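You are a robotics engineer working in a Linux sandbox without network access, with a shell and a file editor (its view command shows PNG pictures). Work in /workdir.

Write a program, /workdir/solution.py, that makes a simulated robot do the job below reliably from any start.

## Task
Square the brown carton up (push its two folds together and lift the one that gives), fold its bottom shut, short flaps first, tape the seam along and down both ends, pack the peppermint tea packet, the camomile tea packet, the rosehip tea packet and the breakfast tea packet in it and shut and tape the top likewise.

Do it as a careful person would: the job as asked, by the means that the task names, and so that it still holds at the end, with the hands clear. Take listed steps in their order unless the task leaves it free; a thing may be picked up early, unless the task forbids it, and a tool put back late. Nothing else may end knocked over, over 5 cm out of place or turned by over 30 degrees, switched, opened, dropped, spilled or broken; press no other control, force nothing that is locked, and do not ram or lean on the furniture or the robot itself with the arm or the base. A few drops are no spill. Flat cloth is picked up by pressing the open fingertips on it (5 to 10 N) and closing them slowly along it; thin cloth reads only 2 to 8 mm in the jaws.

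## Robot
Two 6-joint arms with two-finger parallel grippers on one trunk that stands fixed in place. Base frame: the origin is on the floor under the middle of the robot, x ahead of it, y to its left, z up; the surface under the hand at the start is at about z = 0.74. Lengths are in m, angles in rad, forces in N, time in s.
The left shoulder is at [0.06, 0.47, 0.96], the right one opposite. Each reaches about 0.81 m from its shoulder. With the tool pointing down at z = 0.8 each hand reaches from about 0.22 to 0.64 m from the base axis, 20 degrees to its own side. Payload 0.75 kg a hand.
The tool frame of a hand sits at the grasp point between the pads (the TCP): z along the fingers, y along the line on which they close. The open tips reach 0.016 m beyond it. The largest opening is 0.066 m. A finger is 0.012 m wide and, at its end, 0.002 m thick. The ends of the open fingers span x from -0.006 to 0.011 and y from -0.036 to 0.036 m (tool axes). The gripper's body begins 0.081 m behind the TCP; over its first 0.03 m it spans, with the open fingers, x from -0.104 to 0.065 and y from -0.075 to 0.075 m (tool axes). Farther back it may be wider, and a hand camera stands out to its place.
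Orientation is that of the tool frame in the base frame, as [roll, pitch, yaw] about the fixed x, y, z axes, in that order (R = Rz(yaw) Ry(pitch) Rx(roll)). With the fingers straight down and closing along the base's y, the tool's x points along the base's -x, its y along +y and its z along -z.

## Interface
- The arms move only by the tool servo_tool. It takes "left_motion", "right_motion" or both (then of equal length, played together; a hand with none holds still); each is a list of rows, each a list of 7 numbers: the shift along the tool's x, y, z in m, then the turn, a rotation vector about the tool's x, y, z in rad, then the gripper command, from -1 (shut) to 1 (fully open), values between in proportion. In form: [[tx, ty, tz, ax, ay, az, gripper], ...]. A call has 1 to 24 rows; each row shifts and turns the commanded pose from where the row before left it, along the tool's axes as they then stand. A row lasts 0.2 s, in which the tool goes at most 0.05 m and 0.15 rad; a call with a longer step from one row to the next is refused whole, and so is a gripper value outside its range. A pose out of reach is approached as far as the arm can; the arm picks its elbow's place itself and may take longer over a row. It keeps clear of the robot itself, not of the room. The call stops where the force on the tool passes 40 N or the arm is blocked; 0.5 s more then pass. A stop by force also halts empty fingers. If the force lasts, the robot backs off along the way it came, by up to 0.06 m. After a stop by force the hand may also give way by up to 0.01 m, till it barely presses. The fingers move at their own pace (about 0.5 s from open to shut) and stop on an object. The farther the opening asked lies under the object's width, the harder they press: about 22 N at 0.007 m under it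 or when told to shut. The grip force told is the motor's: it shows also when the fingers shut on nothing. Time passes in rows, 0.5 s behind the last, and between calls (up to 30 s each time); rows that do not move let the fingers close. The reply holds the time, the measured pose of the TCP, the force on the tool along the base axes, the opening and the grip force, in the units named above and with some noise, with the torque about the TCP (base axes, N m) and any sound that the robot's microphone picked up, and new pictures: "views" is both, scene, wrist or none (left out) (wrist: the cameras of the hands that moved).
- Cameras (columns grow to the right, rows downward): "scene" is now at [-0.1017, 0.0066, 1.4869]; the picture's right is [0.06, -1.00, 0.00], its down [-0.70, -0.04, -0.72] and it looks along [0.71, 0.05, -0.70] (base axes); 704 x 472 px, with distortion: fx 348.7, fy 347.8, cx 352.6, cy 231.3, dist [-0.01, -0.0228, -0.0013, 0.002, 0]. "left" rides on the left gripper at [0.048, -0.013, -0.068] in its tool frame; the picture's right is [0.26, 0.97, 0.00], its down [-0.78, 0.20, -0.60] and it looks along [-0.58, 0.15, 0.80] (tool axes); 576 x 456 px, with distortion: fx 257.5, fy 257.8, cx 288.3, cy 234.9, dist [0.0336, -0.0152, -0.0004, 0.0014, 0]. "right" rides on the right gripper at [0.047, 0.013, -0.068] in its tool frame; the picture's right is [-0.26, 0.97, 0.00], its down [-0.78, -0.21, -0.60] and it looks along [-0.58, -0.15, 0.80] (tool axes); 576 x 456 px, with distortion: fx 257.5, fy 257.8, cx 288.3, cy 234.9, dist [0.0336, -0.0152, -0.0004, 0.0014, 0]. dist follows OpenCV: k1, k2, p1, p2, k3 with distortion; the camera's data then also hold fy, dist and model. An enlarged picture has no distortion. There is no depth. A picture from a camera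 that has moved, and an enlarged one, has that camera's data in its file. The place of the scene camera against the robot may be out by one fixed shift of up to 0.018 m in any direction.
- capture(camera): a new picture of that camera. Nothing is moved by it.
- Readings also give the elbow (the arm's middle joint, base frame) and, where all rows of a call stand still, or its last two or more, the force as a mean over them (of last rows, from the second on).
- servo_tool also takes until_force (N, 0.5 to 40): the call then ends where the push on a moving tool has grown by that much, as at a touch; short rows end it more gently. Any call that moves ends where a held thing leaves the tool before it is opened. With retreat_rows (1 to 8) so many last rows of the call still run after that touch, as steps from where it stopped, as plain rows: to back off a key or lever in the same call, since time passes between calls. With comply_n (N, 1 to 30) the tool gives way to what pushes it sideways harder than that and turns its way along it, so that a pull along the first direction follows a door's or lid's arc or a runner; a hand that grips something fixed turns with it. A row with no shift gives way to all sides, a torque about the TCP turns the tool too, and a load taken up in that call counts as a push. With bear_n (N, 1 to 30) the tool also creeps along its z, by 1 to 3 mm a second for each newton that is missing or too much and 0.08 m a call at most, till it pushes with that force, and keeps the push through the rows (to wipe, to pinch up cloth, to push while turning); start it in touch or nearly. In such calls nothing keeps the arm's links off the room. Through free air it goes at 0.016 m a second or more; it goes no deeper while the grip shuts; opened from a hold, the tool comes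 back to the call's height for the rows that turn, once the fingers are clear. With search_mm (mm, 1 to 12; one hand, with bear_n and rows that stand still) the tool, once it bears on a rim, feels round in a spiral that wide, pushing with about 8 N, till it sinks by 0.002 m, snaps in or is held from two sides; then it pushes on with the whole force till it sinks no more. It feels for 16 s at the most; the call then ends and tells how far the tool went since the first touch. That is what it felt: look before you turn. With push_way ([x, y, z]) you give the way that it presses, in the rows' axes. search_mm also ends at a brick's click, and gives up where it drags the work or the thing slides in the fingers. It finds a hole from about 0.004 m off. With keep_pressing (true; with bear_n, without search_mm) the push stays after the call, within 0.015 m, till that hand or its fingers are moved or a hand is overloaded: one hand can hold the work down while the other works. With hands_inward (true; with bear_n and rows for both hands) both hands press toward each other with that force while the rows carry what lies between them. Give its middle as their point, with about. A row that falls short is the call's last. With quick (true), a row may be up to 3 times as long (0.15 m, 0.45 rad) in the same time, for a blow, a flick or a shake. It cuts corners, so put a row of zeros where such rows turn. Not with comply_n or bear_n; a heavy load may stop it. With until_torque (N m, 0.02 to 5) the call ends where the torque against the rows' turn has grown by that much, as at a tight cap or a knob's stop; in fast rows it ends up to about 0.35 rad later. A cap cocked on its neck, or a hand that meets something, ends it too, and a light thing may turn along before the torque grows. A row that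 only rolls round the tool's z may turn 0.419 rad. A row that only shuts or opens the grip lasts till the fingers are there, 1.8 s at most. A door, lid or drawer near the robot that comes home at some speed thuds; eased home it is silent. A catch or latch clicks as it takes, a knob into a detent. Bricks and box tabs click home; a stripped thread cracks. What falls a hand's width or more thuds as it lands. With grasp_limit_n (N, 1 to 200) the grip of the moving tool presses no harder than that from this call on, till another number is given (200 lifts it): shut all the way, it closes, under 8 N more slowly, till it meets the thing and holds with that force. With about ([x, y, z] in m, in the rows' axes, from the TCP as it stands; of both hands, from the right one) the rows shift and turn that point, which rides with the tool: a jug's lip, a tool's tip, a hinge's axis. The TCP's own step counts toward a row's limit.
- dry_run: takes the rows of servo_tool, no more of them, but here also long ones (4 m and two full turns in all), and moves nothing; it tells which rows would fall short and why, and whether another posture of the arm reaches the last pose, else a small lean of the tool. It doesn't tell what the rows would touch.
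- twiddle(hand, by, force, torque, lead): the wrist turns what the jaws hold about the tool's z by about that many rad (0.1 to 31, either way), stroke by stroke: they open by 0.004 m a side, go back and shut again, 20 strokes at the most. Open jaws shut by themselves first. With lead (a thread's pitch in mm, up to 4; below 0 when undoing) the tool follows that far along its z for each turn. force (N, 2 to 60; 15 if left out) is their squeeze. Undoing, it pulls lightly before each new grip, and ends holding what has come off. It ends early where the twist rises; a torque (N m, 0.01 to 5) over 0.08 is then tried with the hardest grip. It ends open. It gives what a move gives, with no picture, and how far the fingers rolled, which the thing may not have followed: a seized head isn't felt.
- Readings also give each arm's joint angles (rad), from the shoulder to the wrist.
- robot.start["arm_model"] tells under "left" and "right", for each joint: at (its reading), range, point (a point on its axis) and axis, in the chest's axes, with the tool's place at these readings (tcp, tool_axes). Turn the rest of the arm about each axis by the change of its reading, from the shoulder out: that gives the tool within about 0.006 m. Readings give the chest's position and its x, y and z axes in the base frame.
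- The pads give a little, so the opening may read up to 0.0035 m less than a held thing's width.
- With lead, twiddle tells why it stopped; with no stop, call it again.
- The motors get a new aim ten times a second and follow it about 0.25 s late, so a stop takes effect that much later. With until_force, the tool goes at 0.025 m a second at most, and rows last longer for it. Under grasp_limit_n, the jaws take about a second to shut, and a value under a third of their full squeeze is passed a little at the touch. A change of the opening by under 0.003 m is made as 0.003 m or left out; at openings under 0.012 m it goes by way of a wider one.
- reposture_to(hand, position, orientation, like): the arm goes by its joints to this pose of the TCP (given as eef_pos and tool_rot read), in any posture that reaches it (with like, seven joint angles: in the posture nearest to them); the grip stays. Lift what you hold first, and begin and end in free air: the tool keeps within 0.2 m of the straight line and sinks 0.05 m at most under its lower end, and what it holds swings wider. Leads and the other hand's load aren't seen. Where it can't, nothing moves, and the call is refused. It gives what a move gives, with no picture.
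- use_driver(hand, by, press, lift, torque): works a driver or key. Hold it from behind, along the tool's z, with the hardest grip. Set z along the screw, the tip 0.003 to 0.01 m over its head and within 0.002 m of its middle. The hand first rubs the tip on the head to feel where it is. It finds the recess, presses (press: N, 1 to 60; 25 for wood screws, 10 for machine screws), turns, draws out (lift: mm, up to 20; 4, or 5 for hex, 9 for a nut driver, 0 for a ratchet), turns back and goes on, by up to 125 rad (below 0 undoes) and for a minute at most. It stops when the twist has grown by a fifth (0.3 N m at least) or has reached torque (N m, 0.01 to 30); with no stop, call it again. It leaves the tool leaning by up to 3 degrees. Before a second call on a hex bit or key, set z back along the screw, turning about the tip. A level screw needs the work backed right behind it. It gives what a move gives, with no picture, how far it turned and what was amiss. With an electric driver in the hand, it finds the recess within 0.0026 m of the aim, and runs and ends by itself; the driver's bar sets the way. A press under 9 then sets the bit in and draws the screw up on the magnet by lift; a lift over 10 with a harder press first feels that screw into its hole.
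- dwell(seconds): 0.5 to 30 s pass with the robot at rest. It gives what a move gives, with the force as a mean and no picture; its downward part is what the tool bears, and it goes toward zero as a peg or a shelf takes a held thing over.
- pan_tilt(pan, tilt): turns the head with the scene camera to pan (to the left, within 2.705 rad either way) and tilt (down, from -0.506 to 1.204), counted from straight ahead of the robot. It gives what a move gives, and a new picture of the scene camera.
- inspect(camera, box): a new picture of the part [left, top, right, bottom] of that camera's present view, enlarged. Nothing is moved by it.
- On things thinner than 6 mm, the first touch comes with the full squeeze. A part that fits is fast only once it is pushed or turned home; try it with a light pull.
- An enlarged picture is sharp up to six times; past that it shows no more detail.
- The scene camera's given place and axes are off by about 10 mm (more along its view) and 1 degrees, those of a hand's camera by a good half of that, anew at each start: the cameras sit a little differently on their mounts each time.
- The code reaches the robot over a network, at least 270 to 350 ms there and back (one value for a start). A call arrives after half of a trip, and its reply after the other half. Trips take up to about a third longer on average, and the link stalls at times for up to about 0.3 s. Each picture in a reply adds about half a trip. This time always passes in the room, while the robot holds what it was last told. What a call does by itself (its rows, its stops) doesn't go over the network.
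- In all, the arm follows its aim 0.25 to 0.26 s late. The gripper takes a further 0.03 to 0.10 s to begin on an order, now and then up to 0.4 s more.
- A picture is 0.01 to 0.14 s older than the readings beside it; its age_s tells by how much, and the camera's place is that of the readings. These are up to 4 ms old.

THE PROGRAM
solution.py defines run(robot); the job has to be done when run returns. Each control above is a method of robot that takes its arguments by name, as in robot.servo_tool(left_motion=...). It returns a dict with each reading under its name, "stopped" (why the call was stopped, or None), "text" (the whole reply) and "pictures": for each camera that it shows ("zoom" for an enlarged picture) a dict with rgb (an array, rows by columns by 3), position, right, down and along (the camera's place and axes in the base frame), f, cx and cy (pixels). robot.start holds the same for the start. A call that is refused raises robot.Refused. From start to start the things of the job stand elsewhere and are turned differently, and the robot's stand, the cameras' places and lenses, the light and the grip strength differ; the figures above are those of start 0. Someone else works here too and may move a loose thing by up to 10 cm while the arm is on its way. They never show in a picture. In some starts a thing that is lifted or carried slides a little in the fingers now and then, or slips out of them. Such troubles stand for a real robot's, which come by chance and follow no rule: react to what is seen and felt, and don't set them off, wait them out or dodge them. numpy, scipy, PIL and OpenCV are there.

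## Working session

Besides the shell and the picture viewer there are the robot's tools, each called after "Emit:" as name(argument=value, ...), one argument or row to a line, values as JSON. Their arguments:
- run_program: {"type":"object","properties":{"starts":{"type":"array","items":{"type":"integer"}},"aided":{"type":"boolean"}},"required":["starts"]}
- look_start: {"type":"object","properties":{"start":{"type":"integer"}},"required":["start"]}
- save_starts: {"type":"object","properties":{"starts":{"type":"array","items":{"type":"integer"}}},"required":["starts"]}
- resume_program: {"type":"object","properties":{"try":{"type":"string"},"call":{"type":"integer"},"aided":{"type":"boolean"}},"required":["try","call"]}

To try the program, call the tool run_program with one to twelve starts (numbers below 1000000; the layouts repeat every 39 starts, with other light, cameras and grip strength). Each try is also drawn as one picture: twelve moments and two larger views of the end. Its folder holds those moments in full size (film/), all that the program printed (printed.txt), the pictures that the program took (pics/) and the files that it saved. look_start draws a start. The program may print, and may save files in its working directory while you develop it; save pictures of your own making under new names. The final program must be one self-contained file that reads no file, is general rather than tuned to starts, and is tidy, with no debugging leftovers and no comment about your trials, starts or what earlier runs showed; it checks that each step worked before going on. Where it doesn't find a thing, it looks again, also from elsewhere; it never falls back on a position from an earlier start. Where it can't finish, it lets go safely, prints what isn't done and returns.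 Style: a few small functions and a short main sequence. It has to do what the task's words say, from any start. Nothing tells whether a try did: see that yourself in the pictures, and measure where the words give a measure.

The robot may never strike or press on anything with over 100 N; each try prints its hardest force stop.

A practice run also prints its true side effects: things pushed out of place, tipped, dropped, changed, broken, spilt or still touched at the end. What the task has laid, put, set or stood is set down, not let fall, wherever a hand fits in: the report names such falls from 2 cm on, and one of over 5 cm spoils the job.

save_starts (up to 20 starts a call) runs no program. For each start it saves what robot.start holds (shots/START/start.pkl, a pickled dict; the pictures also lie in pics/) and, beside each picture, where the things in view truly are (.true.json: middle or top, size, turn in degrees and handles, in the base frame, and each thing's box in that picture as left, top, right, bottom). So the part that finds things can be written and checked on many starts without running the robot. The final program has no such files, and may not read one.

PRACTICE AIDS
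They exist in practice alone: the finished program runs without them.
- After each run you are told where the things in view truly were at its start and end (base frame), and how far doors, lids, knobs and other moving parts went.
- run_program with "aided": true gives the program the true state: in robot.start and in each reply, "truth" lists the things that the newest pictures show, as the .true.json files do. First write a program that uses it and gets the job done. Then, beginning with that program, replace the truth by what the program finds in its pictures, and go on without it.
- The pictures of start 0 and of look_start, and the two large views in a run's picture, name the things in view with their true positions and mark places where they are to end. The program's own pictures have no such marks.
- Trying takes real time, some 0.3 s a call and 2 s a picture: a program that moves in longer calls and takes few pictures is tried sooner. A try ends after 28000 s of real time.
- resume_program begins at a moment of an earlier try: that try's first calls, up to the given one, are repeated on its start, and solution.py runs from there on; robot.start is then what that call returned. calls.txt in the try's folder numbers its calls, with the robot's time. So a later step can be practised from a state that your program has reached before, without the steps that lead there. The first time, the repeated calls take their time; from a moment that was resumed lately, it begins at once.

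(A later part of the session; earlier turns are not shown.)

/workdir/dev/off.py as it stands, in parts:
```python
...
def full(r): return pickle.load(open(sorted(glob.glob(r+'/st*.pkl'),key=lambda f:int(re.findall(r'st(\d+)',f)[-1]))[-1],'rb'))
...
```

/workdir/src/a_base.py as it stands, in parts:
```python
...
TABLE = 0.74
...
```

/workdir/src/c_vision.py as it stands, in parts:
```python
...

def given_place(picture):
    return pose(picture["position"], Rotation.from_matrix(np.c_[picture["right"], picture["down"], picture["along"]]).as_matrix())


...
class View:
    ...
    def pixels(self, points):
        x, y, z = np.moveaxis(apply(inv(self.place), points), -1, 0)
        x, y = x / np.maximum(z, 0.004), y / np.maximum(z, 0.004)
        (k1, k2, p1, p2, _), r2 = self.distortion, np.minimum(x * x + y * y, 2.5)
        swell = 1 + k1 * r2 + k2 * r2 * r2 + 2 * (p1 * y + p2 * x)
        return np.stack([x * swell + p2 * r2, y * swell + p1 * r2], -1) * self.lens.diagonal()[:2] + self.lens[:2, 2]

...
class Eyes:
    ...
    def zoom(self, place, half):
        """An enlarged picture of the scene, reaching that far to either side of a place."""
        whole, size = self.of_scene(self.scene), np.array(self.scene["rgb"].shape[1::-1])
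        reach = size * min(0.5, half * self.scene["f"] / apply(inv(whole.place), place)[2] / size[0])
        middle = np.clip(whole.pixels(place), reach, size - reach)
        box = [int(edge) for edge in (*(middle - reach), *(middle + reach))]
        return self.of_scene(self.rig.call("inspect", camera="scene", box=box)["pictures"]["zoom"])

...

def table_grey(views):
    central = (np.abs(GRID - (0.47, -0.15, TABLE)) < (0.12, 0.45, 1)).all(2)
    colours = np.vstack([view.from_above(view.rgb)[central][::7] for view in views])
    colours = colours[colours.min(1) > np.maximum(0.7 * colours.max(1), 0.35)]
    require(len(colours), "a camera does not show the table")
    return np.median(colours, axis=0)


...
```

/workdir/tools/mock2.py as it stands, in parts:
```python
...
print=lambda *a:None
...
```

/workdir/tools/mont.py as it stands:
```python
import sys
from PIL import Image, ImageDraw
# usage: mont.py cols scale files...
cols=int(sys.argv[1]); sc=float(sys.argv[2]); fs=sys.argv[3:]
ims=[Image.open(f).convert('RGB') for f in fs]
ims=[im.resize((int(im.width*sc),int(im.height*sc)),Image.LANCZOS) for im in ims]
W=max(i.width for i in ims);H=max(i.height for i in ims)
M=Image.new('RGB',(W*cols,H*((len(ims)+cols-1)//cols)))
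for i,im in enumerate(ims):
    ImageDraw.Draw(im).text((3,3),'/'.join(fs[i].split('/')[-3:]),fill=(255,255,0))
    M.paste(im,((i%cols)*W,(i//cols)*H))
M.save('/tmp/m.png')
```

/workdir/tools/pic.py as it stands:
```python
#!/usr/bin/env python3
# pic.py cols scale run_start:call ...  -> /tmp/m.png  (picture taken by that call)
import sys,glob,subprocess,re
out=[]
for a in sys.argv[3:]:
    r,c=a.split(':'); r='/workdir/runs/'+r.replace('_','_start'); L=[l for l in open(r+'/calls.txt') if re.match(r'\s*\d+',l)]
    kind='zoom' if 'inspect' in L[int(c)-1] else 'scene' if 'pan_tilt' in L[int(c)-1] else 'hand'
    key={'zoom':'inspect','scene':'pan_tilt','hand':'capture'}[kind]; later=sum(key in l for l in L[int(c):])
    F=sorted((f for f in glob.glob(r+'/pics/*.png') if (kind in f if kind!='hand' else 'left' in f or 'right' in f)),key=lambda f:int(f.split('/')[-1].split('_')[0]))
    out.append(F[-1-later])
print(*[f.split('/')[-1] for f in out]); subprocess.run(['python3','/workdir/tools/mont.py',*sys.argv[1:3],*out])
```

View /workdir/runs/086_start172/film.png

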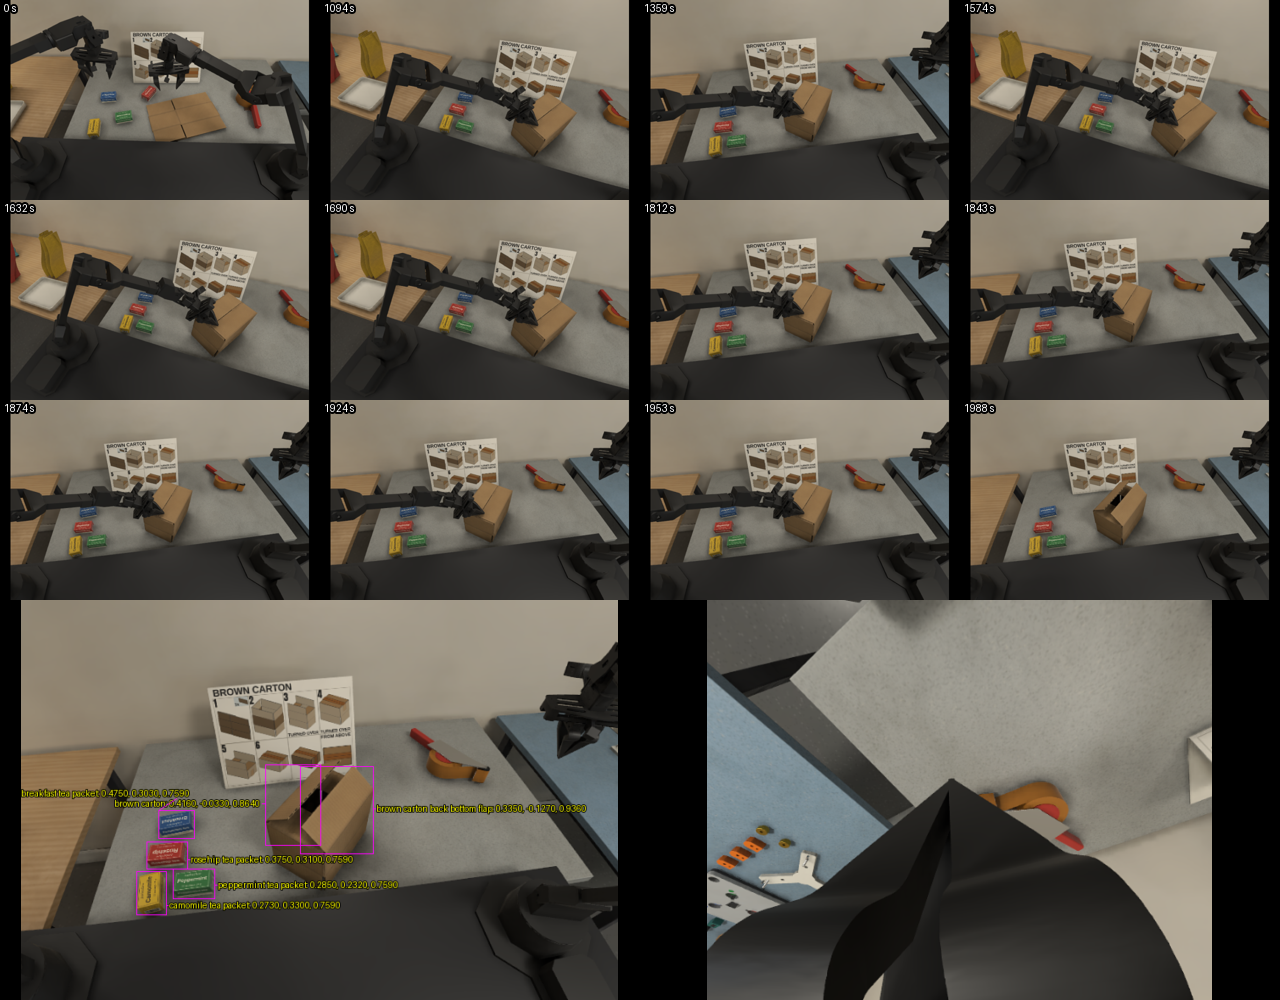

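```bash
cd /workdir && python3 tools/pic.py 3 0.75 086_172:164 086_172:171 086_172:177 086_172:178 086_172:188 086_172:193; cat dev/x4.py; cat tools/dev.sh; ls src; cat dev/over.py | head -120
```

```text
195_zoom.png 203_zoom.png 209_zoom.png 210_zoom.png 221_scene.png 226_right.png
# experiment: make the gun slide at the first end, several times per start
CASES=[(-.06,.022),(-.10,.022),(-.06,.027),(None,.022)]
def inhand(rig,bench,what):
    bench.zoom(rig.where(rig.right)[:3,3]+.08*Z,.3); t=D['new'].get('red tape gun'); a=rig.right
    W=rig.where(a)@inv(a.frame)@TIPS@inv(on_handle(49,-0.038,0.019))
    log('INHAND',what,D['n'],t and (mm(apply(inv(W),t['centre'])),mm(apply(inv(W),t['handles'][0])-(-.0935,-.0165,0)) if t.get('handles') else '',t.get('tilt'),t['foot_top_z']),f'w{rig.width(a)*1000:.1f}')
def begin_strip(*a,old=begin_strip):
    D['bench']=a[1]; old(*a); log('BEGUN')
    if D.get('case',0)>len(CASES): raise Done
    raise Trouble('on the seam')
def roll_up(rig,B,old=roll_up):
    k=D['case']=D.get('case',0)+1
    if k<=len(CASES):
        above,D['open']=CASES[k-1]; log('CASE',CASES[k-1])
        if above:
            roll(rig,B,(-.14,0,-8),(-.14,above,-6)); a=rig.right
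            rig.call('servo_tool',views='none',right_motion=[[0,0,0,0,0,0,g] for g in [opening(.026)]*3+[-1]*3])
    old(rig,B)
def reseat_gun(rig,arm,old=reseat_gun):
    global opening
    inhand(rig,D['bench'],'before'); o=opening; opening=lambda w:o(D['open'])
    try: old(rig,arm)
    except Trouble as t: log('RESEAT FAIL',t); raise
    finally: opening=o; inhand(rig,D['bench'],'after')
#!/bin/bash
# dev.sh [UPTO] [MAXBAD] [try call]
cd /workdir; cat src/*.py dev/over.py $X > solution.py
r=None; [ -n "$3" ] && r="('$3',$4)"
echo "UPTO,MAXBAD,RESUME=${1:-0},${2:-0},$r" >> solution.py; echo "FINE=[$FINE]" >> solution.py; python3 -m py_compile solution.py && echo built
a_base.py
b_rig.py
c_vision.py
d_things.py
e_steps.py


# ---- development only
import pickle, os, sys, time, builtins, traceback
_LOG=open('log.txt','a'); D=dict(n=0,T={},new={},step='',k=0)
def log(*a): _LOG.write(' '.join(map(str,a))+'\n'); _LOG.flush()
def print(*a): log('PRINT',*a); builtins.print(*a)
np.set_printoptions(precision=3,suppress=True,linewidth=200)
def mm(v): return ','.join(f'{x*1000:.0f}' for x in v)
def pz(T): return f'{mm(T[:2,3])},{yaw_of(T):.0f}'
def line():
    return '/'.join(f'{f.lineno}' for f in traceback.extract_stack() if f.filename==Rig.go.__code__.co_filename and survey.__code__.co_firstlineno<f.lineno<log.__code__.co_firstlineno and f.name not in('persist','run','seal'))
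_call=Rig.call
def call(s,control,**k):
    D['n']+=1; real=s.robot
    class Spy:
        Refused=real.Refused
        def __getattr__(_,c):
            def f(**k):
                r=getattr(real,c)(**k)
                if r.get('truth'): D['new']={t['name']:t for t in r['truth']}; D['T'].update(D['new'])
                extra=[l for l in r['text'].split('\n') if l and not l.startswith(('t:','left_','right_','stops so far','chest','head','left joints','right joints'))]
                if extra and c in('servo_tool','reposture_to') and k.get('views','none')=='none': log(f"   [{D['n']}] >>",[e[:200] for e in extra])
                return r
            return f
    s.robot=Spy()
    try: return _call(s,control,**k)
    finally: s.robot=real
Rig.call=call
def boxtruth():
    c=D['new'].get('brown carton')
    return (f"box {mm(c['centre'])},{c.get('yaw')},t{c.get('tilt')} " if c else '')+' '.join(''.join(w[0] for w in n.split()[2:4])+f"{t['now']:.0f}" for n,t in sorted(D['new'].items()) if 'now' in t and abs(t['now'])>1.5)
_move=Rig.move
FINE=(); ROWS=0
def move(s,paths,*a,**k):
    n=len(next(iter(paths.values()))[a[0] if a else slice(None)])
    if D['k'] in FINE and n>1:
        for i in range(n): move(s,{x:list(g)[a[0] if a else slice(None)][i:i+1] for x,g in paths.items()},**(k if i==n-1 else dict(k,tolerance=1)))
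        return
    if ROWS and k.get('speed')==.03 and k.get('tolerance')==.025:
        out=[]
        for g in paths[s.right]:
            r=s.rips; _move(s,{s.right:[g]},speed=.03,tolerance=1); out.append(roller(s)+'R'*(s.rips-r))
        log('ROLL',*out)
        paths={s.right:paths[s.right][-1:]}
    try: return _move(s,paths,*a,**k)
    finally:
        b=boxtruth(); log(f"[{D['n']}] L{line()}",*[f"{x.name[0]}:{mm(s.where(x)[:3,3])} e={mm(s.miss(x))} w={s.width(x)*1000:.0f} F={mm(np.array(s.reply[x.name+'_contact_force'])/1000)}" for x in paths],'' if b==D.get('b') else '| '+b); D['b']=b
Rig.move=move
_sweep=Rig.sweep
def sweep(s,post,*a,**k):
    cross=[x.name for x,q in post.items() if q[4]*x.joints[4]<0]
    try: return _sweep(s,post,*a,**k)
    finally:
        for x,q in post.items():
            d=s.readings(x)+x.offsets-q
            if np.abs(d).max()>.06: log(f"[{D['n']}] L{line()} SWEEP {x.name} cross={x.name in cross} dq={d} to {q}")
Rig.sweep=sweep
def spy(name,true):
    old=getattr(Bench,name)
    def f(s,*a):
        r=old(s,*a); T=r[0] if isinstance(r,tuple) else r; t=D['new'].get(true(*a)) if true else None
        log(f"[{D['n']}] see {name} {a if name=='packet' else ''} {pz(T)} {r[1] if isinstance(r,tuple) else ''}",f"true {mm(t['centre'][:2])},{t.get('yaw')}" if t else '',boxtruth() if 'carton' in name else '')
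        return r
    setattr(Bench,name,f)
spy('lying_carton',None); spy('carton',None); spy('packet',lambda n:n+' packet'); spy('gun',lambda:'red tape gun')
_hg=Bench.held_gun
def hg(s,e):
    W=_hg(s,e); v=to_six(inv(e)@W); t=D['new'].get('red tape gun')
    log(f"[{D['n']}] held gun",mm(v[:3]),np.degrees(v[3:]).round(1),t and ('true c',mm(apply(inv(W),t['centre'])),'h',mm(apply(inv(W),t['handles'][0])-(-.0935,-.0165,0)))); return W
Bench.held_gun=hg
_seek=Bench.seek
_sight=View.sight
def sight(s,mask,shape,*search):
    fit=s.fit(mask,shape,*search); s.fit=lambda *a:fit; ok='bad'
    try: r=_sight(s,mask,shape,*search); ok='ok'; return r
    finally:
        del s.fit; im=np.clip(s.rgb*128,0,255).astype(np.uint8).copy(); solids=shape(fit[0],*fit[1]); ins=s.outline(solids)>0; m=mask>0
        for P in solids: cv2.polylines(im,[cv2.convexHull((s.pixels(P)*16).astype(np.int32))],True,(0,255,255),1,cv2.LINE_AA,4)
        cv2.imwrite(f"fit{D['n']:03d}_{ok}.jpg",im[...,::-1])
        if ok=='bad' and ins.any(): log(f"[{D['n']}] BAD sight {fit} in={m[ins].mean():.2f} plain={(s.plain&~m)[ins].mean():.2f} ring={m[grown(ins,8)&~grown(ins,3)].mean():.2f} edge={ins.sum()-ins[1:-1,1:-1].sum()}")
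View.sight=sight
def confirm(s,name,old=Bench.confirm):
    z=s.zoom
    def zoom(*a):
        v=z(*a); t=s.seen[name]; c=v.coloured('any')&(v.value>.35); q=v.share(v.plain,t.marks),v.share(c,t.margin),v.share(c,t.marks)
        if max(q[:2])>.03: log(f"[{D['n']}] confirm {name[:3]}",*(f'{x*100:.0f}' for x in q))
        return v
    s.zoom=zoom
    try: return old(s,name)
    finally: del s.zoom
Bench.confirm=confirm
_persist=persist
class Done(BaseException): pass
def persist(rig,arms,step,*a):
    if sys._getframe(1).f_code.co_name!='run': return _persist(rig,arms,step,*a)
    bench=a[1]; D['k']+=1
    if RESUME:
        st=pickle.load(open(f'/workdir/runs/{RESUME[0]}/st{RESUME[1]}.pkl','rb'))
        if D['k']<st['k']: return
        if D['k']==st['k']:
            D['n']=RESUME[1]; bench.__dict__.update(st['bench']); bench.seen={k:Sighting(*(*v,v[-1])[:5]) for k,v in bench.seen.items()}
            v=View.__new__(View); v.__dict__.update(bench.backdrop[0] if bench.backdrop else bench.of_scene(bench.scene).__dict__); bench.backdrop=v,bench.backdrop[1] if bench.backdrop else v.plain&False
            for arm,d in zip(rig.arms,st['arms']): arm.__dict__.update(d)
    pickle.dump(dict(k=D['k'],arms=[dict(x.__dict__,ways_back=[]) for x in rig.arms],bench={**{k:v for k,v in bench.__dict__.items() if k!='rig'},'backdrop':bench.backdrop and ({k:getattr(bench.backdrop[0],k) for k in('place','lens','distortion')},bench.backdrop[1]),'seen':{k:tuple(v) for k,v in bench.seen.items()}}),open(f"st{D['n']}.pkl",'wb'))
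    log(f"=== {D['k']} {step.__name__} {a[2:]} call {D['n']} t={rig.reply['t']}")
    if D['k']==UPTO: raise Done
    def once(*a):
        try: return step(*a)
        except Trouble:
            log('TROUBLE at',[f.lineno for f in traceback.extract_tb(sys.exc_info()[2])]); D['bad']=D.get('bad',0)+1
            if D['bad']>MAXBAD: bench.zoom(np.array([.4,-.1,.8]),.45); log(repr(sys.exc_info()[1])); raise Done
            raise
    once.__name__=step.__name__
    return _persist(rig,arms,once,*a)
_run=run
def run(robot):
    if RESUME: robot.start['pictures']=pickle.load(open('/workdir/shots/0/start.pkl','rb'))['pictures']
    try: _run(robot)
    except Done: pass
```

View /tmp/m.png

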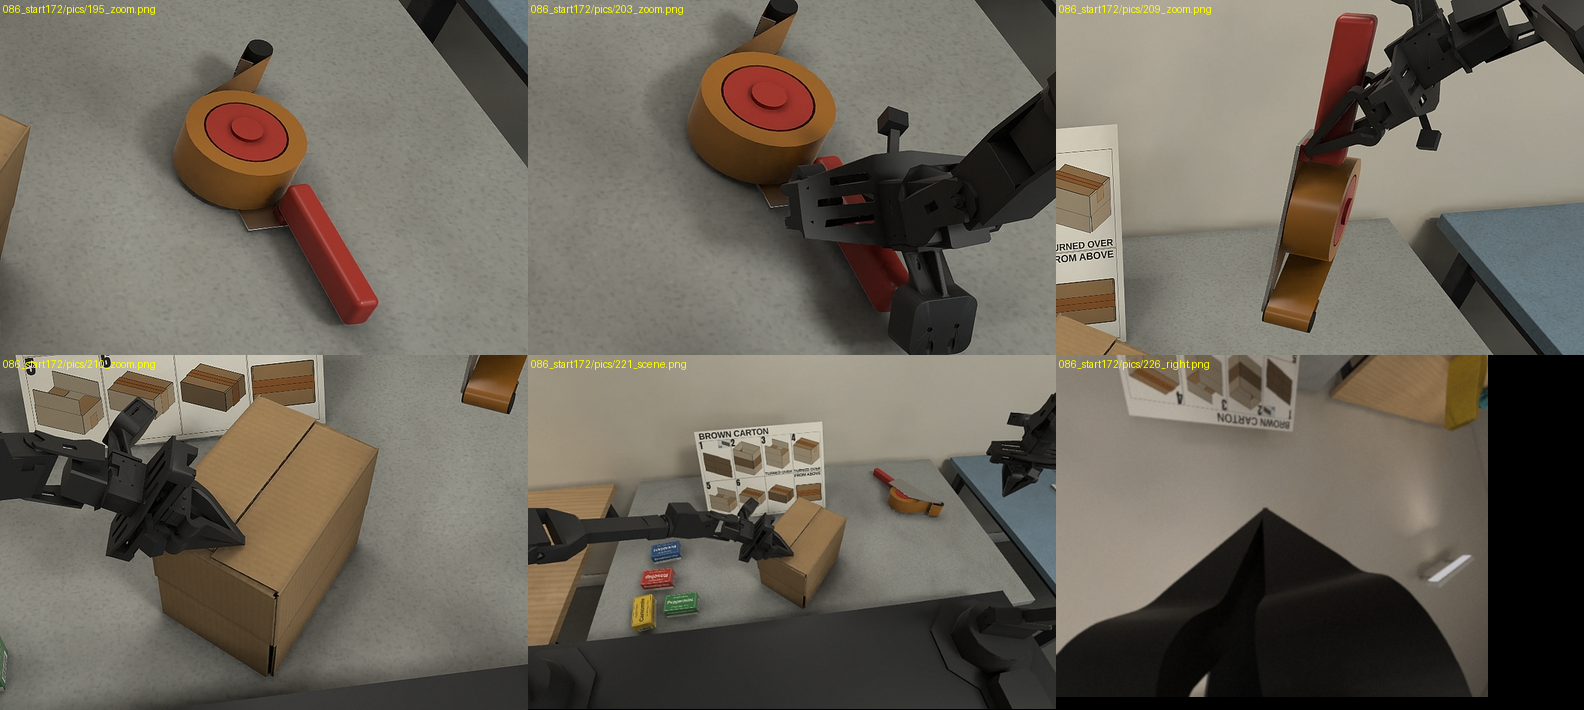

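```bash
cd /workdir; ls runs/085_start126 runs/085_start159 runs/084_start159 | tr '\n' ' '; echo; tail -5 runs/085_start126/log.txt | cut -c1-250; tail -5 runs/085_start159/log.txt| cut -c1-250; sed -n 178,200p runs/080_start159/calls.txt | tr '\n' ';'; ls runs/085_start126/pics | tail -12 | tr '\n' ' '; ls runs/085_start159/pics | tail -8| tr '\n' ' '; cat runs/086_start172/pics/221_scene.json; cat tools/m.sh; ls tools dev; python3 - <<'E'
import cv2,glob,numpy as np
t=[]
for f,box in (('runs/086_start172/pics/221_scene.png',(430,130,580,240)),):
    im=cv2.imread(f)[box[1]:box[3],box[0]:box[2]]; t.append(cv2.resize(im,(704,472),interpolation=cv2.INTER_CUBIC))
for r in ('085_start126','085_start159'):
    t.append(cv2.resize(cv2.imread(sorted(glob.glob(f'runs/{r}/pics/*zoom.png'))[-1]),(704,472)))
t.append(cv2.imread(sorted(glob.glob('runs/080_start159/pics/*scene.png'))[-1]))
cv2.imwrite('/tmp/m.png',np.vstack([np.hstack(t[:2]),np.hstack(t[2:])]))
E
```

```text
runs/084_start159: calls.txt film film.png log.txt pics printed.txt solution.py  runs/085_start126: calls.txt film film.png fit023_ok.jpg fit024_ok.jpg fit025_ok.jpg fit026_ok.jpg fit027_ok.jpg fit028_ok.jpg fit029_ok.jpg fit030_ok.jpg fit031_ok.jpg fit032_ok.jpg fit033_ok.jpg fit034_ok.jpg fit048_ok.jpg fit063_ok.jpg fit078_ok.jpg fit085_ok.jpg fit086_ok.jpg fit087_ok.jpg fit088_ok.jpg fit089_ok.jpg fit090_ok.jpg fit113_ok.jpg fit114_ok.jpg fit126_ok.jpg fit132_ok.jpg fit140_ok.jpg fit141_ok.jpg fit143_ok.jpg fit165_ok.jpg fit166_ok.jpg fit179_ok.jpg fit192_ok.jpg fit215_ok.jpg fit216_bad.jpg fit217_bad.jpg fit220_bad.jpg fit228_ok.jpg fit229_bad.jpg fit230_bad.jpg fit233_bad.jpg fit241_ok.jpg fit242_bad.jpg fit243_bad.jpg fit246_bad.jpg fit254_ok.jpg fit255_bad.jpg fit256_bad.jpg fit259_bad.jpg fit267_ok.jpg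 fit268_bad.jpg fit269_bad.jpg fit272_bad.jpg log.txt pics printed.txt solution.py st0.pkl st113.pkl st125.pkl st131.pkl st139.pkl st21.pkl st24.pkl st89.pkl  runs/085_start159: calls.txt film film.png fit023_ok.jpg fit024_ok.jpg fit025_ok.jpg fit026_ok.jpg fit027_ok.jpg fit028_ok.jpg fit029_ok.jpg fit030_ok.jpg fit031_ok.jpg fit032_ok.jpg fit033_ok.jpg fit034_ok.jpg fit050_ok.jpg fit055_ok.jpg fit056_ok.jpg fit057_ok.jpg fit058_ok.jpg fit059_ok.jpg fit060_ok.jpg fit083_ok.jpg fit084_ok.jpg fit096_ok.jpg fit102_ok.jpg fit110_ok.jpg fit111_ok.jpg fit113_ok.jpg fit135_ok.jpg fit136_ok.jpg fit149_ok.jpg fit160_ok.jpg fit161_bad.jpg fit162_bad.jpg fit165_bad.jpg fit173_ok.jpg fit174_bad.jpg fit175_bad.jpg fit178_bad.jpg fit186_ok.jpg fit187_bad.jpg fit188_bad.jpg fit191_bad.jpg fit199_ok.jpg fit200_bad.jpg fit201_bad.jpg fit204_bad.jpg fit212_ok.jpg fit213_bad.jpg fit214_bad.jpg fit217_bad.jpg log.txt pics printed.txt solution.py st0.pkl st101.pkl st109.pkl st21.pkl st24.pkl st59.pkl st83.pkl st95.pkl 
PRINT begin strip: the tape gun is nowhere to be seen
[276] L1382/1483 r:294,-546,1066 e=-1,-1,0 w=0 F=5,-1,3 
TROUBLE at [1646, 1516, 1382, 1633, 1504, 1690, 1367, 1327, 1599, 813, 728]
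Trouble('the tape gun is nowhere to be seen')
END 279
PRINT begin strip: the tape gun is nowhere to be seen
[221] L1382/1483 r:294,-537,1064 e=-0,-0,-0 w=0 F=3,-3,3 | bb90 bw92 fb88 lb90 lw87 rb90 rw87
TROUBLE at [1646, 1516, 1382, 1633, 1504, 1690, 1367, 1327, 1599, 813, 728]
Trouble('the tape gun is nowhere to be seen')
END 224
178 464.2 s servo_tool;179 465.6 s servo_tool;180 467.1 s servo_tool;181 468.5 s servo_tool;182 469.9 s servo_tool;183 471.4 s servo_tool;184 472.8 s servo_tool;185 474.5 s servo_tool;186 475.9 s servo_tool;187 477.5 s servo_tool;188 478.9 s servo_tool;189 480.4 s servo_tool;190 481.8 s servo_tool;191 483.2 s servo_tool;192 484.7 s servo_tool;193 486.1 s servo_tool;194 487.5 s servo_tool;195 488.8 s servo_tool;196 490.9 s servo_tool;197 495.9 s servo_tool;198 497.0 s reposture_to;199 498.5 s servo_tool;200 498.8 s inspect;305_scene.json 305_scene.png 306_scene.json 306_scene.png 307_scene.json 307_scene.png 308_scene.json 308_scene.png 310_right.json 310_right.png 315_zoom.json 315_zoom.png 247_scene.json 247_scene.png 248_scene.json 248_scene.png 250_right.json 250_right.png 255_zoom.json 255_zoom.png {"position": [-0.1081, -0.0116, 1.4788], "right": [-0.1178, -0.993, 0.0001], "down": [-0.747, 0.0885, -0.6589], "along": [0.6543, -0.0777, -0.7522], "f": 377.7, "cx": 352.6, "cy": 231.3, "fy": 376.7, "dist": [-0.01, -0.0228, -0.0013, 0.002, 0], "model": "radial", "age_s": 0.044}#!/bin/bash
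# only layouts with findings, at most ~2500 chars; full output in /tmp/mock.txt
cd /workdir; python3 tools/mock2.py "$@" > /tmp/mock.txt 2>&1
python3 - <<'P'
import re
t=open('/tmp/mock.txt').read(); out=''
for b in re.split(r'\n(?=\d+ t=)',t):
    l=b.strip().split('\n')
    l=[re.sub(r'noarc\w+ ?|x[lr][a-z]{4} ?','',x) for x in l]
    if len(l)>1: out+=l[0].split()[0]+': '+' '.join(x.strip() for x in l[1:]).replace("the work is out of an arm's reach",'reach')[:150]+'\n'
print(out[:2500])
P
dev:
ba.py
ba2.py
ba3.py
bench_fit.py
bench_fit2.py
cal12.pkl
cal28.pkl
cal_off.py
calib_study.py
chk.py
dbg.py
design.py
e1.py
e2.py
e3.py
e4.py
e5.py
e6.py
e7.py
e8.py
e9.py
f1.py
f2.py
f3.py
f4.py
f5.py
f6.py
f7.py
fr.py
fr2.py
fr3.py
g1.py
g2.py
gshape.py
h1.py
h2.py
h3.py
h4.py
h5.py
h6.py
h7.py
hd.py
hlib.py
k1.py
kin.py
layouts.pkl
layouts.py
lib0.py
loc16.pkl
loc28.pkl
loc5.pkl
off.py
over.py
pack1.py
pack2.py
scan1.py
scan2.py
scan3.py
scan4.py
scan_c.py
scan_p.py
scan_r.py
scan_turn.py
shapes.py
tape_ok.py
vt.py
x1.py
x2.py
x3.py
x4.py

tools:
b.sh
cam.py
dev.sh
ed.py
ends.py
l.sh
last.sh
lat.py
m.sh
mk.sh
mock.py
mock2.py
mont.py
nw.py
p.sh
pic.py
q.sh
rd.py
s.sh
t.sh
tp.py
wedge.sh
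xv.py
```

View /tmp/m.png

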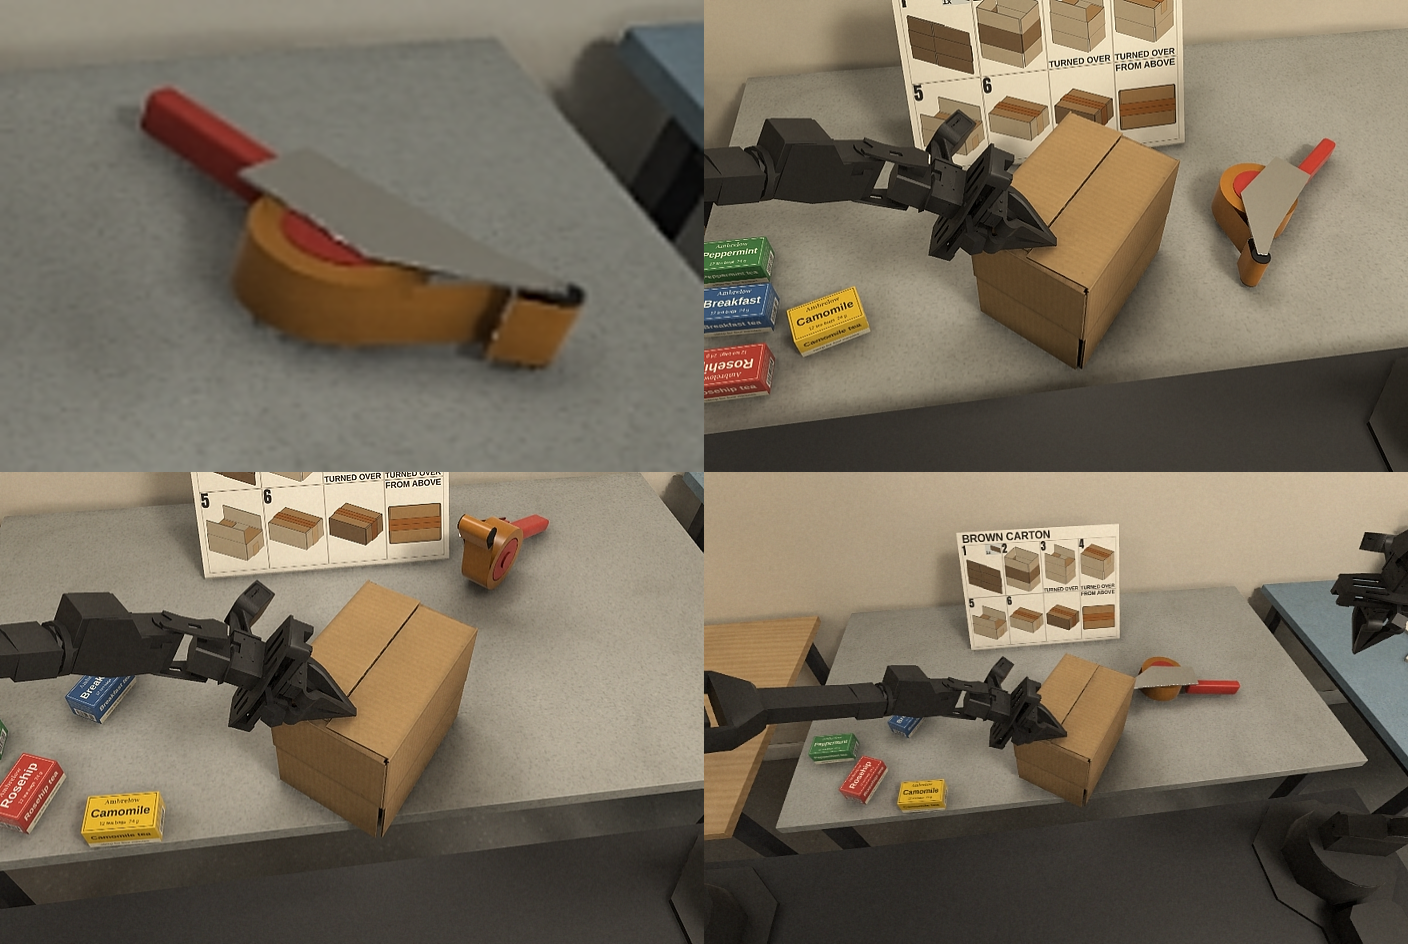

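```bash
cd /workdir && cat tools/ed.py; sed -n 1,80p tools/mock2.py; cat > /tmp/lib.py <<'E'
import json,cv2,numpy as np,glob,pickle
def load(src='src/*.py'):
    ns={}; exec(''.join(open(f).read() for f in sorted(glob.glob('/workdir/'+src))),ns); return ns
def view(ns,f):
    p=json.load(open(f.replace('.png','.json'))); p['rgb']=cv2.imread(f)[...,::-1].copy()
    s=sorted(glob.glob(f.rsplit('/',1)[0]+'/*scene.png'))[1]; q=json.load(open(s.replace('.png','.json'))); q['rgb']=cv2.imread(s)[...,::-1].copy()
    g=np.full(3,128.); g=g*ns['table_grey']([ns['View'](q,ns['given_place'](q),g)])
    return ns['View'](p,ns['given_place'](p),g)
E
python3 - <<'E'
import sys; sys.path.insert(0,'/tmp')
from lib import *
ns=load(); globals().update(ns)
f=sorted(glob.glob('/workdir/runs/085_start126/pics/*zoom.png'))
print([x[-12:] for x in f[-6:]])
st=pickle.load(open('/workdir/runs/085_start126/st139.pkl','rb'))
v=view(ns,f[-1]); v.place=v.place@st['bench']['correction']
# rectified at plate height
xs,ys=np.meshgrid(np.arange(.7,.3,-.0005),np.arange(-.2,-.6,-.0005),indexing='ij')
out=[]
for z in (TABLE+.058,):
    im=cv2.remap(v.rgb,v.pixels(np.stack([xs,ys,0*xs+z],-1)).astype(np.float32),None,cv2.INTER_CUBIC)
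    out.append(np.clip(im*140,0,255).astype(np.uint8)[...,::-1])
cv2.imwrite('/tmp/m.png',np.hstack(out))
E
```

```text
def sub(p,a,b,n=1):
    p={'a':'src/a_base.py','b':'src/b_rig.py','c':'src/c_vision.py','d':'src/d_things.py','e':'src/e_steps.py'}.get(p,p)
    s=open(p).read(); assert s.count(a)>=1,(p,a); assert n!=1 or s.count(a)==1,('many',p,a); open(p,'w').write(s.replace(a,b))
def cut(p,a,z,b):
    """replace from a up to (not including) z"""
    p={'a':'src/a_base.py','b':'src/b_rig.py','c':'src/c_vision.py','d':'src/d_things.py','e':'src/e_steps.py'}.get(p,p)
    s=open(p).read(); i=s.index(a); j=s.index(z,i+1) if z else len(s); open(p,'w').write(s[:i]+b+s[j:])
import os,sys,builtins,traceback,pickle,time,glob
os.environ['OMP_NUM_THREADS']=os.environ['OPENBLAS_NUM_THREADS']='1'
os.chdir('/workdir'); SRC=''.join(open(f).read() for f in sorted(glob.glob('src/*.py'))); open('/tmp/sol.py','w').write(SRC)
exec(compile(SRC,'/tmp/sol.py','exec')); SH=dict(globals()); exec(open('dev/shapes.py').read().replace('d=0.008','d=0.014'),SH)
LAY=pickle.load(open('dev/layouts.pkl','rb')); GUNS={11:(.43,-.42,0),24:(.47,-.55,5),31:(.5,-.45,0)}
CHECK=os.environ.get('CHECK','1')=='1'; UPTO=os.environ.get('UPTO'); W={}
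class Fake:
    class Refused(Exception): pass
    def __init__(s,n): s.t=0; s.start=pickle.load(open(f'shots/{n}/start.pkl','rb'))
    def __getattr__(s,n):
        def f(**k): s.t+=0.9+0.2*len(k.get('left_motion',k.get('right_motion',[]))); return dict(s.start,text='rip',stopped=None)
        return f
_rd=Rig.readings; Rig.readings=lambda s,a:(_rd(s,a) if a.joints is None else a.joints-a.offsets)
Rig.width=lambda s,a: 0.046 if a.load[0]==.3 else (0.022 if W['step'] in('seal','take_gun','begin_strip') else 0.002) if a.grip==SHUT else (a.grip+1)*.033
def note(k,v,lim):
    if v<lim: ln=[f.lineno for f in traceback.extract_stack() if f.filename=='/tmp/sol.py' and f.name not in('go','move','reposture','drive','sweep','approach','rest','reset','pick_up','grasp')][-1]; key=(W['step'],k); W['bad'][key]=min(W['bad'].get(key,(9e9,0)),(round(v*1000),ln))
_dr=Rig.drive
def drive(s,states,views='none'):
    sweep=sys._getframe(1).f_code.co_name=='sweep'; n=len(next(iter(states.values()))); ap,bg=SH['arm_pts'],SH['boxgap']
    L=s.right if s.right.load[0]==.3 or (W['held'] and W['held'][2] is s.right) else s.left
    if L.load[0]==.3 and L.grip==SHUT and not W['held'] and W['P']:
        k=min(W['P'],key=lambda k:np.linalg.norm((W['P'][k]-L.goal)[:3,3])); W['held']=(k,inv(L.goal)@W['P'].pop(k),L)
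    elif L.grip!=SHUT and W['held']:
        k,T,_=W['held']; W['held']=None
        if W['step']!='pack' or any(f.name=='make_room' for f in traceback.extract_stack()): W['P'][k]=L.goal@T; W['log'].append(f"{k[:3]}{'R'*(L.side<0)}>({W['P'][k][0,3]:.2f},{W['P'][k][1,3]:.2f})t{np.degrees(np.arccos(min(1,-L.goal[2,2]))):.0f}")
    if W['step']=='lay_ready' and s.right in states:
        on=[s.right.tool(q) for q,p in states[s.right] if p[2]<-5.9]
        if on: W['flat']=on[-1]@inv(on[0])@W['flat']; W['log'].append('drag%d'%len(states))
    for k in range(0,n,2) if CHECK else ():
        P={a:ap(a,states[a][k][0] if a in states else a.joints,a.grip) for a in s.arms}
        if not any(np.allclose(a.joints,REST) and a not in states for a in s.arms): 
            g=SH['gap'](*P.values()); note('arms',g,.009)
            if g<.025 and os.environ.get('ARMS'):
                (p,r),(q,t)=P.values(); d=np.linalg.norm(p[:,None]-q,axis=2)-r[:,None]-t; i,j=np.unravel_index(d.argmin(),d.shape); TL,TR=[a.tool(states[a][k][0] if a in states else a.joints) for a in s.arms]
                builtins.print([f.lineno for f in traceback.extract_stack() if f.filename=='/tmp/sol.py'][2:4],round(g*1000),'L',(apply(inv(TL),p[i])*1000).round(),'R',(apply(inv(TR),q[j])*1000).round(),'box',(apply(inv(W['box']),p[i])*1000).round() if W['box'] is not None else '')
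        if W['step']=='stand_up' and s.right.load[0] and s.right.grip==SHUT:
            W.setdefault('inh',inv(s.right.tool(s.right.joints))@lying(W['flat'],83)); Q=apply(s.right.tool(states[s.right][k][0])@W['inh'],SH['boxpts']((-.113,-.078,-.16),(.113,.078,.08))); P[s.right]=np.vstack([P[s.right][0],Q]),np.r_[P[s.right][1],np.zeros(len(Q))]
        for a in states:
            h=a.name[0]+'_'; A=P[a]; note(h+'table',(A[0][:,2]-A[1])[16:].min()-TABLE+.045*(a.load[0]>3 and not sweep),.001); note(h+'board',bg(A,np.eye(4),(-1,-1,0),(.19,1,.833)),.006)
            if W['leaf'] is not None: note(h+'leaf',bg(A,W['leaf'],(0,-.21,0),(.01,.21,.303)),.015)
            if a.load[0]<1.5 and (sweep or W['step'] not in('seal','take_gun','begin_strip')): note(h+'gun',min(bg(A,W['G'],(-.015,-.045,-.03),(.09,.06,.03)),bg(A,W['G'],(-.155,-.03,-.03),(0,0,.02)),bg(A,W['G'],(0,-.063,-.03),(.154,0,.03))),.01)
            if W['P']: note(h+'packet',min(bg((A[0][80*(not sweep):],A[1][80*(not sweep):]),p,-PACKET,PACKET) for p in W['P'].values()),.003)
            if sweep and W['box'] is not None and W['step']!='stand_up': note(h+'box',bg(A,W['box'],(-.113,-.078,-.1),(.113,.078,.006 if W['shut'] else .08)),.01)
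            if W['step']=='pack': note('tube',min(bg(A,*b) for b in SH['panels'](W['box'],(0,)*4).values()),.003)
    for a in states:
        Q=np.array([a.joints]+[q for q,_ in states[a]])
        if not sweep: note(a.name[0]+'_j5',np.abs(Q[:,4]).min(),.15)
        elif Q[0,4]*Q[-1,4]<0: W['cross']+=1
    return _dr(s,states,views)
Rig.drive=drive
def calibrate(rig,b): 
    W['rng']=g=np.random.default_rng(JIT*100+W['n'])
    if JIT: b.assume(g.uniform(-1,1,42)*np.r_[np.zeros(6),np.tile(np.r_[.035,.006,.006,np.repeat([.085,0,0,.007,.008],3)],2)])
    rig.reset(*rig.arms); b.table=W['table']
def seen(b,n,T): W['pics']+=1; b.seen[n]=Sighting(None,(T[0,3],T[1,3],yaw_of(T)),T[:3,3],None,None); return T
Bench.gun=lambda b:seen(b,'tape gun',W['G']); Bench.packet=lambda b,n:seen(b,n,W['P'][n]); Bench.held_gun=lambda b,e:e
def pic(*a,**k): W['pics']+=1; return True
Bench.note_backdrop=Bench.confirm=Bench.hand=Bench.zoom=pic
shows_tape=lambda *a:W.get('taped')
def packed_along(v,B,*n): return [1]*9*(n[0] not in W['P'])
_pu=pick_up
def pick_up(rig,b,name,arm,*a):
    r=_pu(rig,b,name,arm,*a); c=arm.choose(arm.ways_back)
    if not c: W['log'].append('\n   NOBACK '+name[:4]+W['step'])
    elif len(c[0])==2: W['log'].append('noarc'+name[:3])
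    if 'gun' in name: W['taped']=True
    return r
JIT=int(os.environ.get('JIT',0))
def jit(T,d=.007,a=3): return T@standing(*W['rng'].uniform(-1,1,3)*(d,d,a),0) if JIT else T
def lc(b,*a):
    seen(b,'carton',W['flat']); W['nl']=W.get('nl',0)+(W['step']=='square_up'); return W['flat'],83 if W['nl']>1 else 2
Bench.lying_carton=lc
_ex=Bench.expect
def ex(b,n,T):
    if n=='carton': W['at']=jit(T,.01,5); W['shut']=W['taped']=False
Bench.expect=ex
def ca(b,h):
    W['box']=seen(b,'carton',pose((*W['at'][:2,3],h),W['at'][:3,:3])); W['shut']=sys._getframe(1).f_code.co_name in('begin_strip','turn_over') or W.get('taped'); return W['box'],(90,)*4 if W['shut'] else (0,)*4
Bench.carton=ca
_ap=Rig.approach
['278_zoom.png', '290_zoom.png', '291_zoom.png', '303_zoom.png', '304_zoom.png', '315_zoom.png']
```

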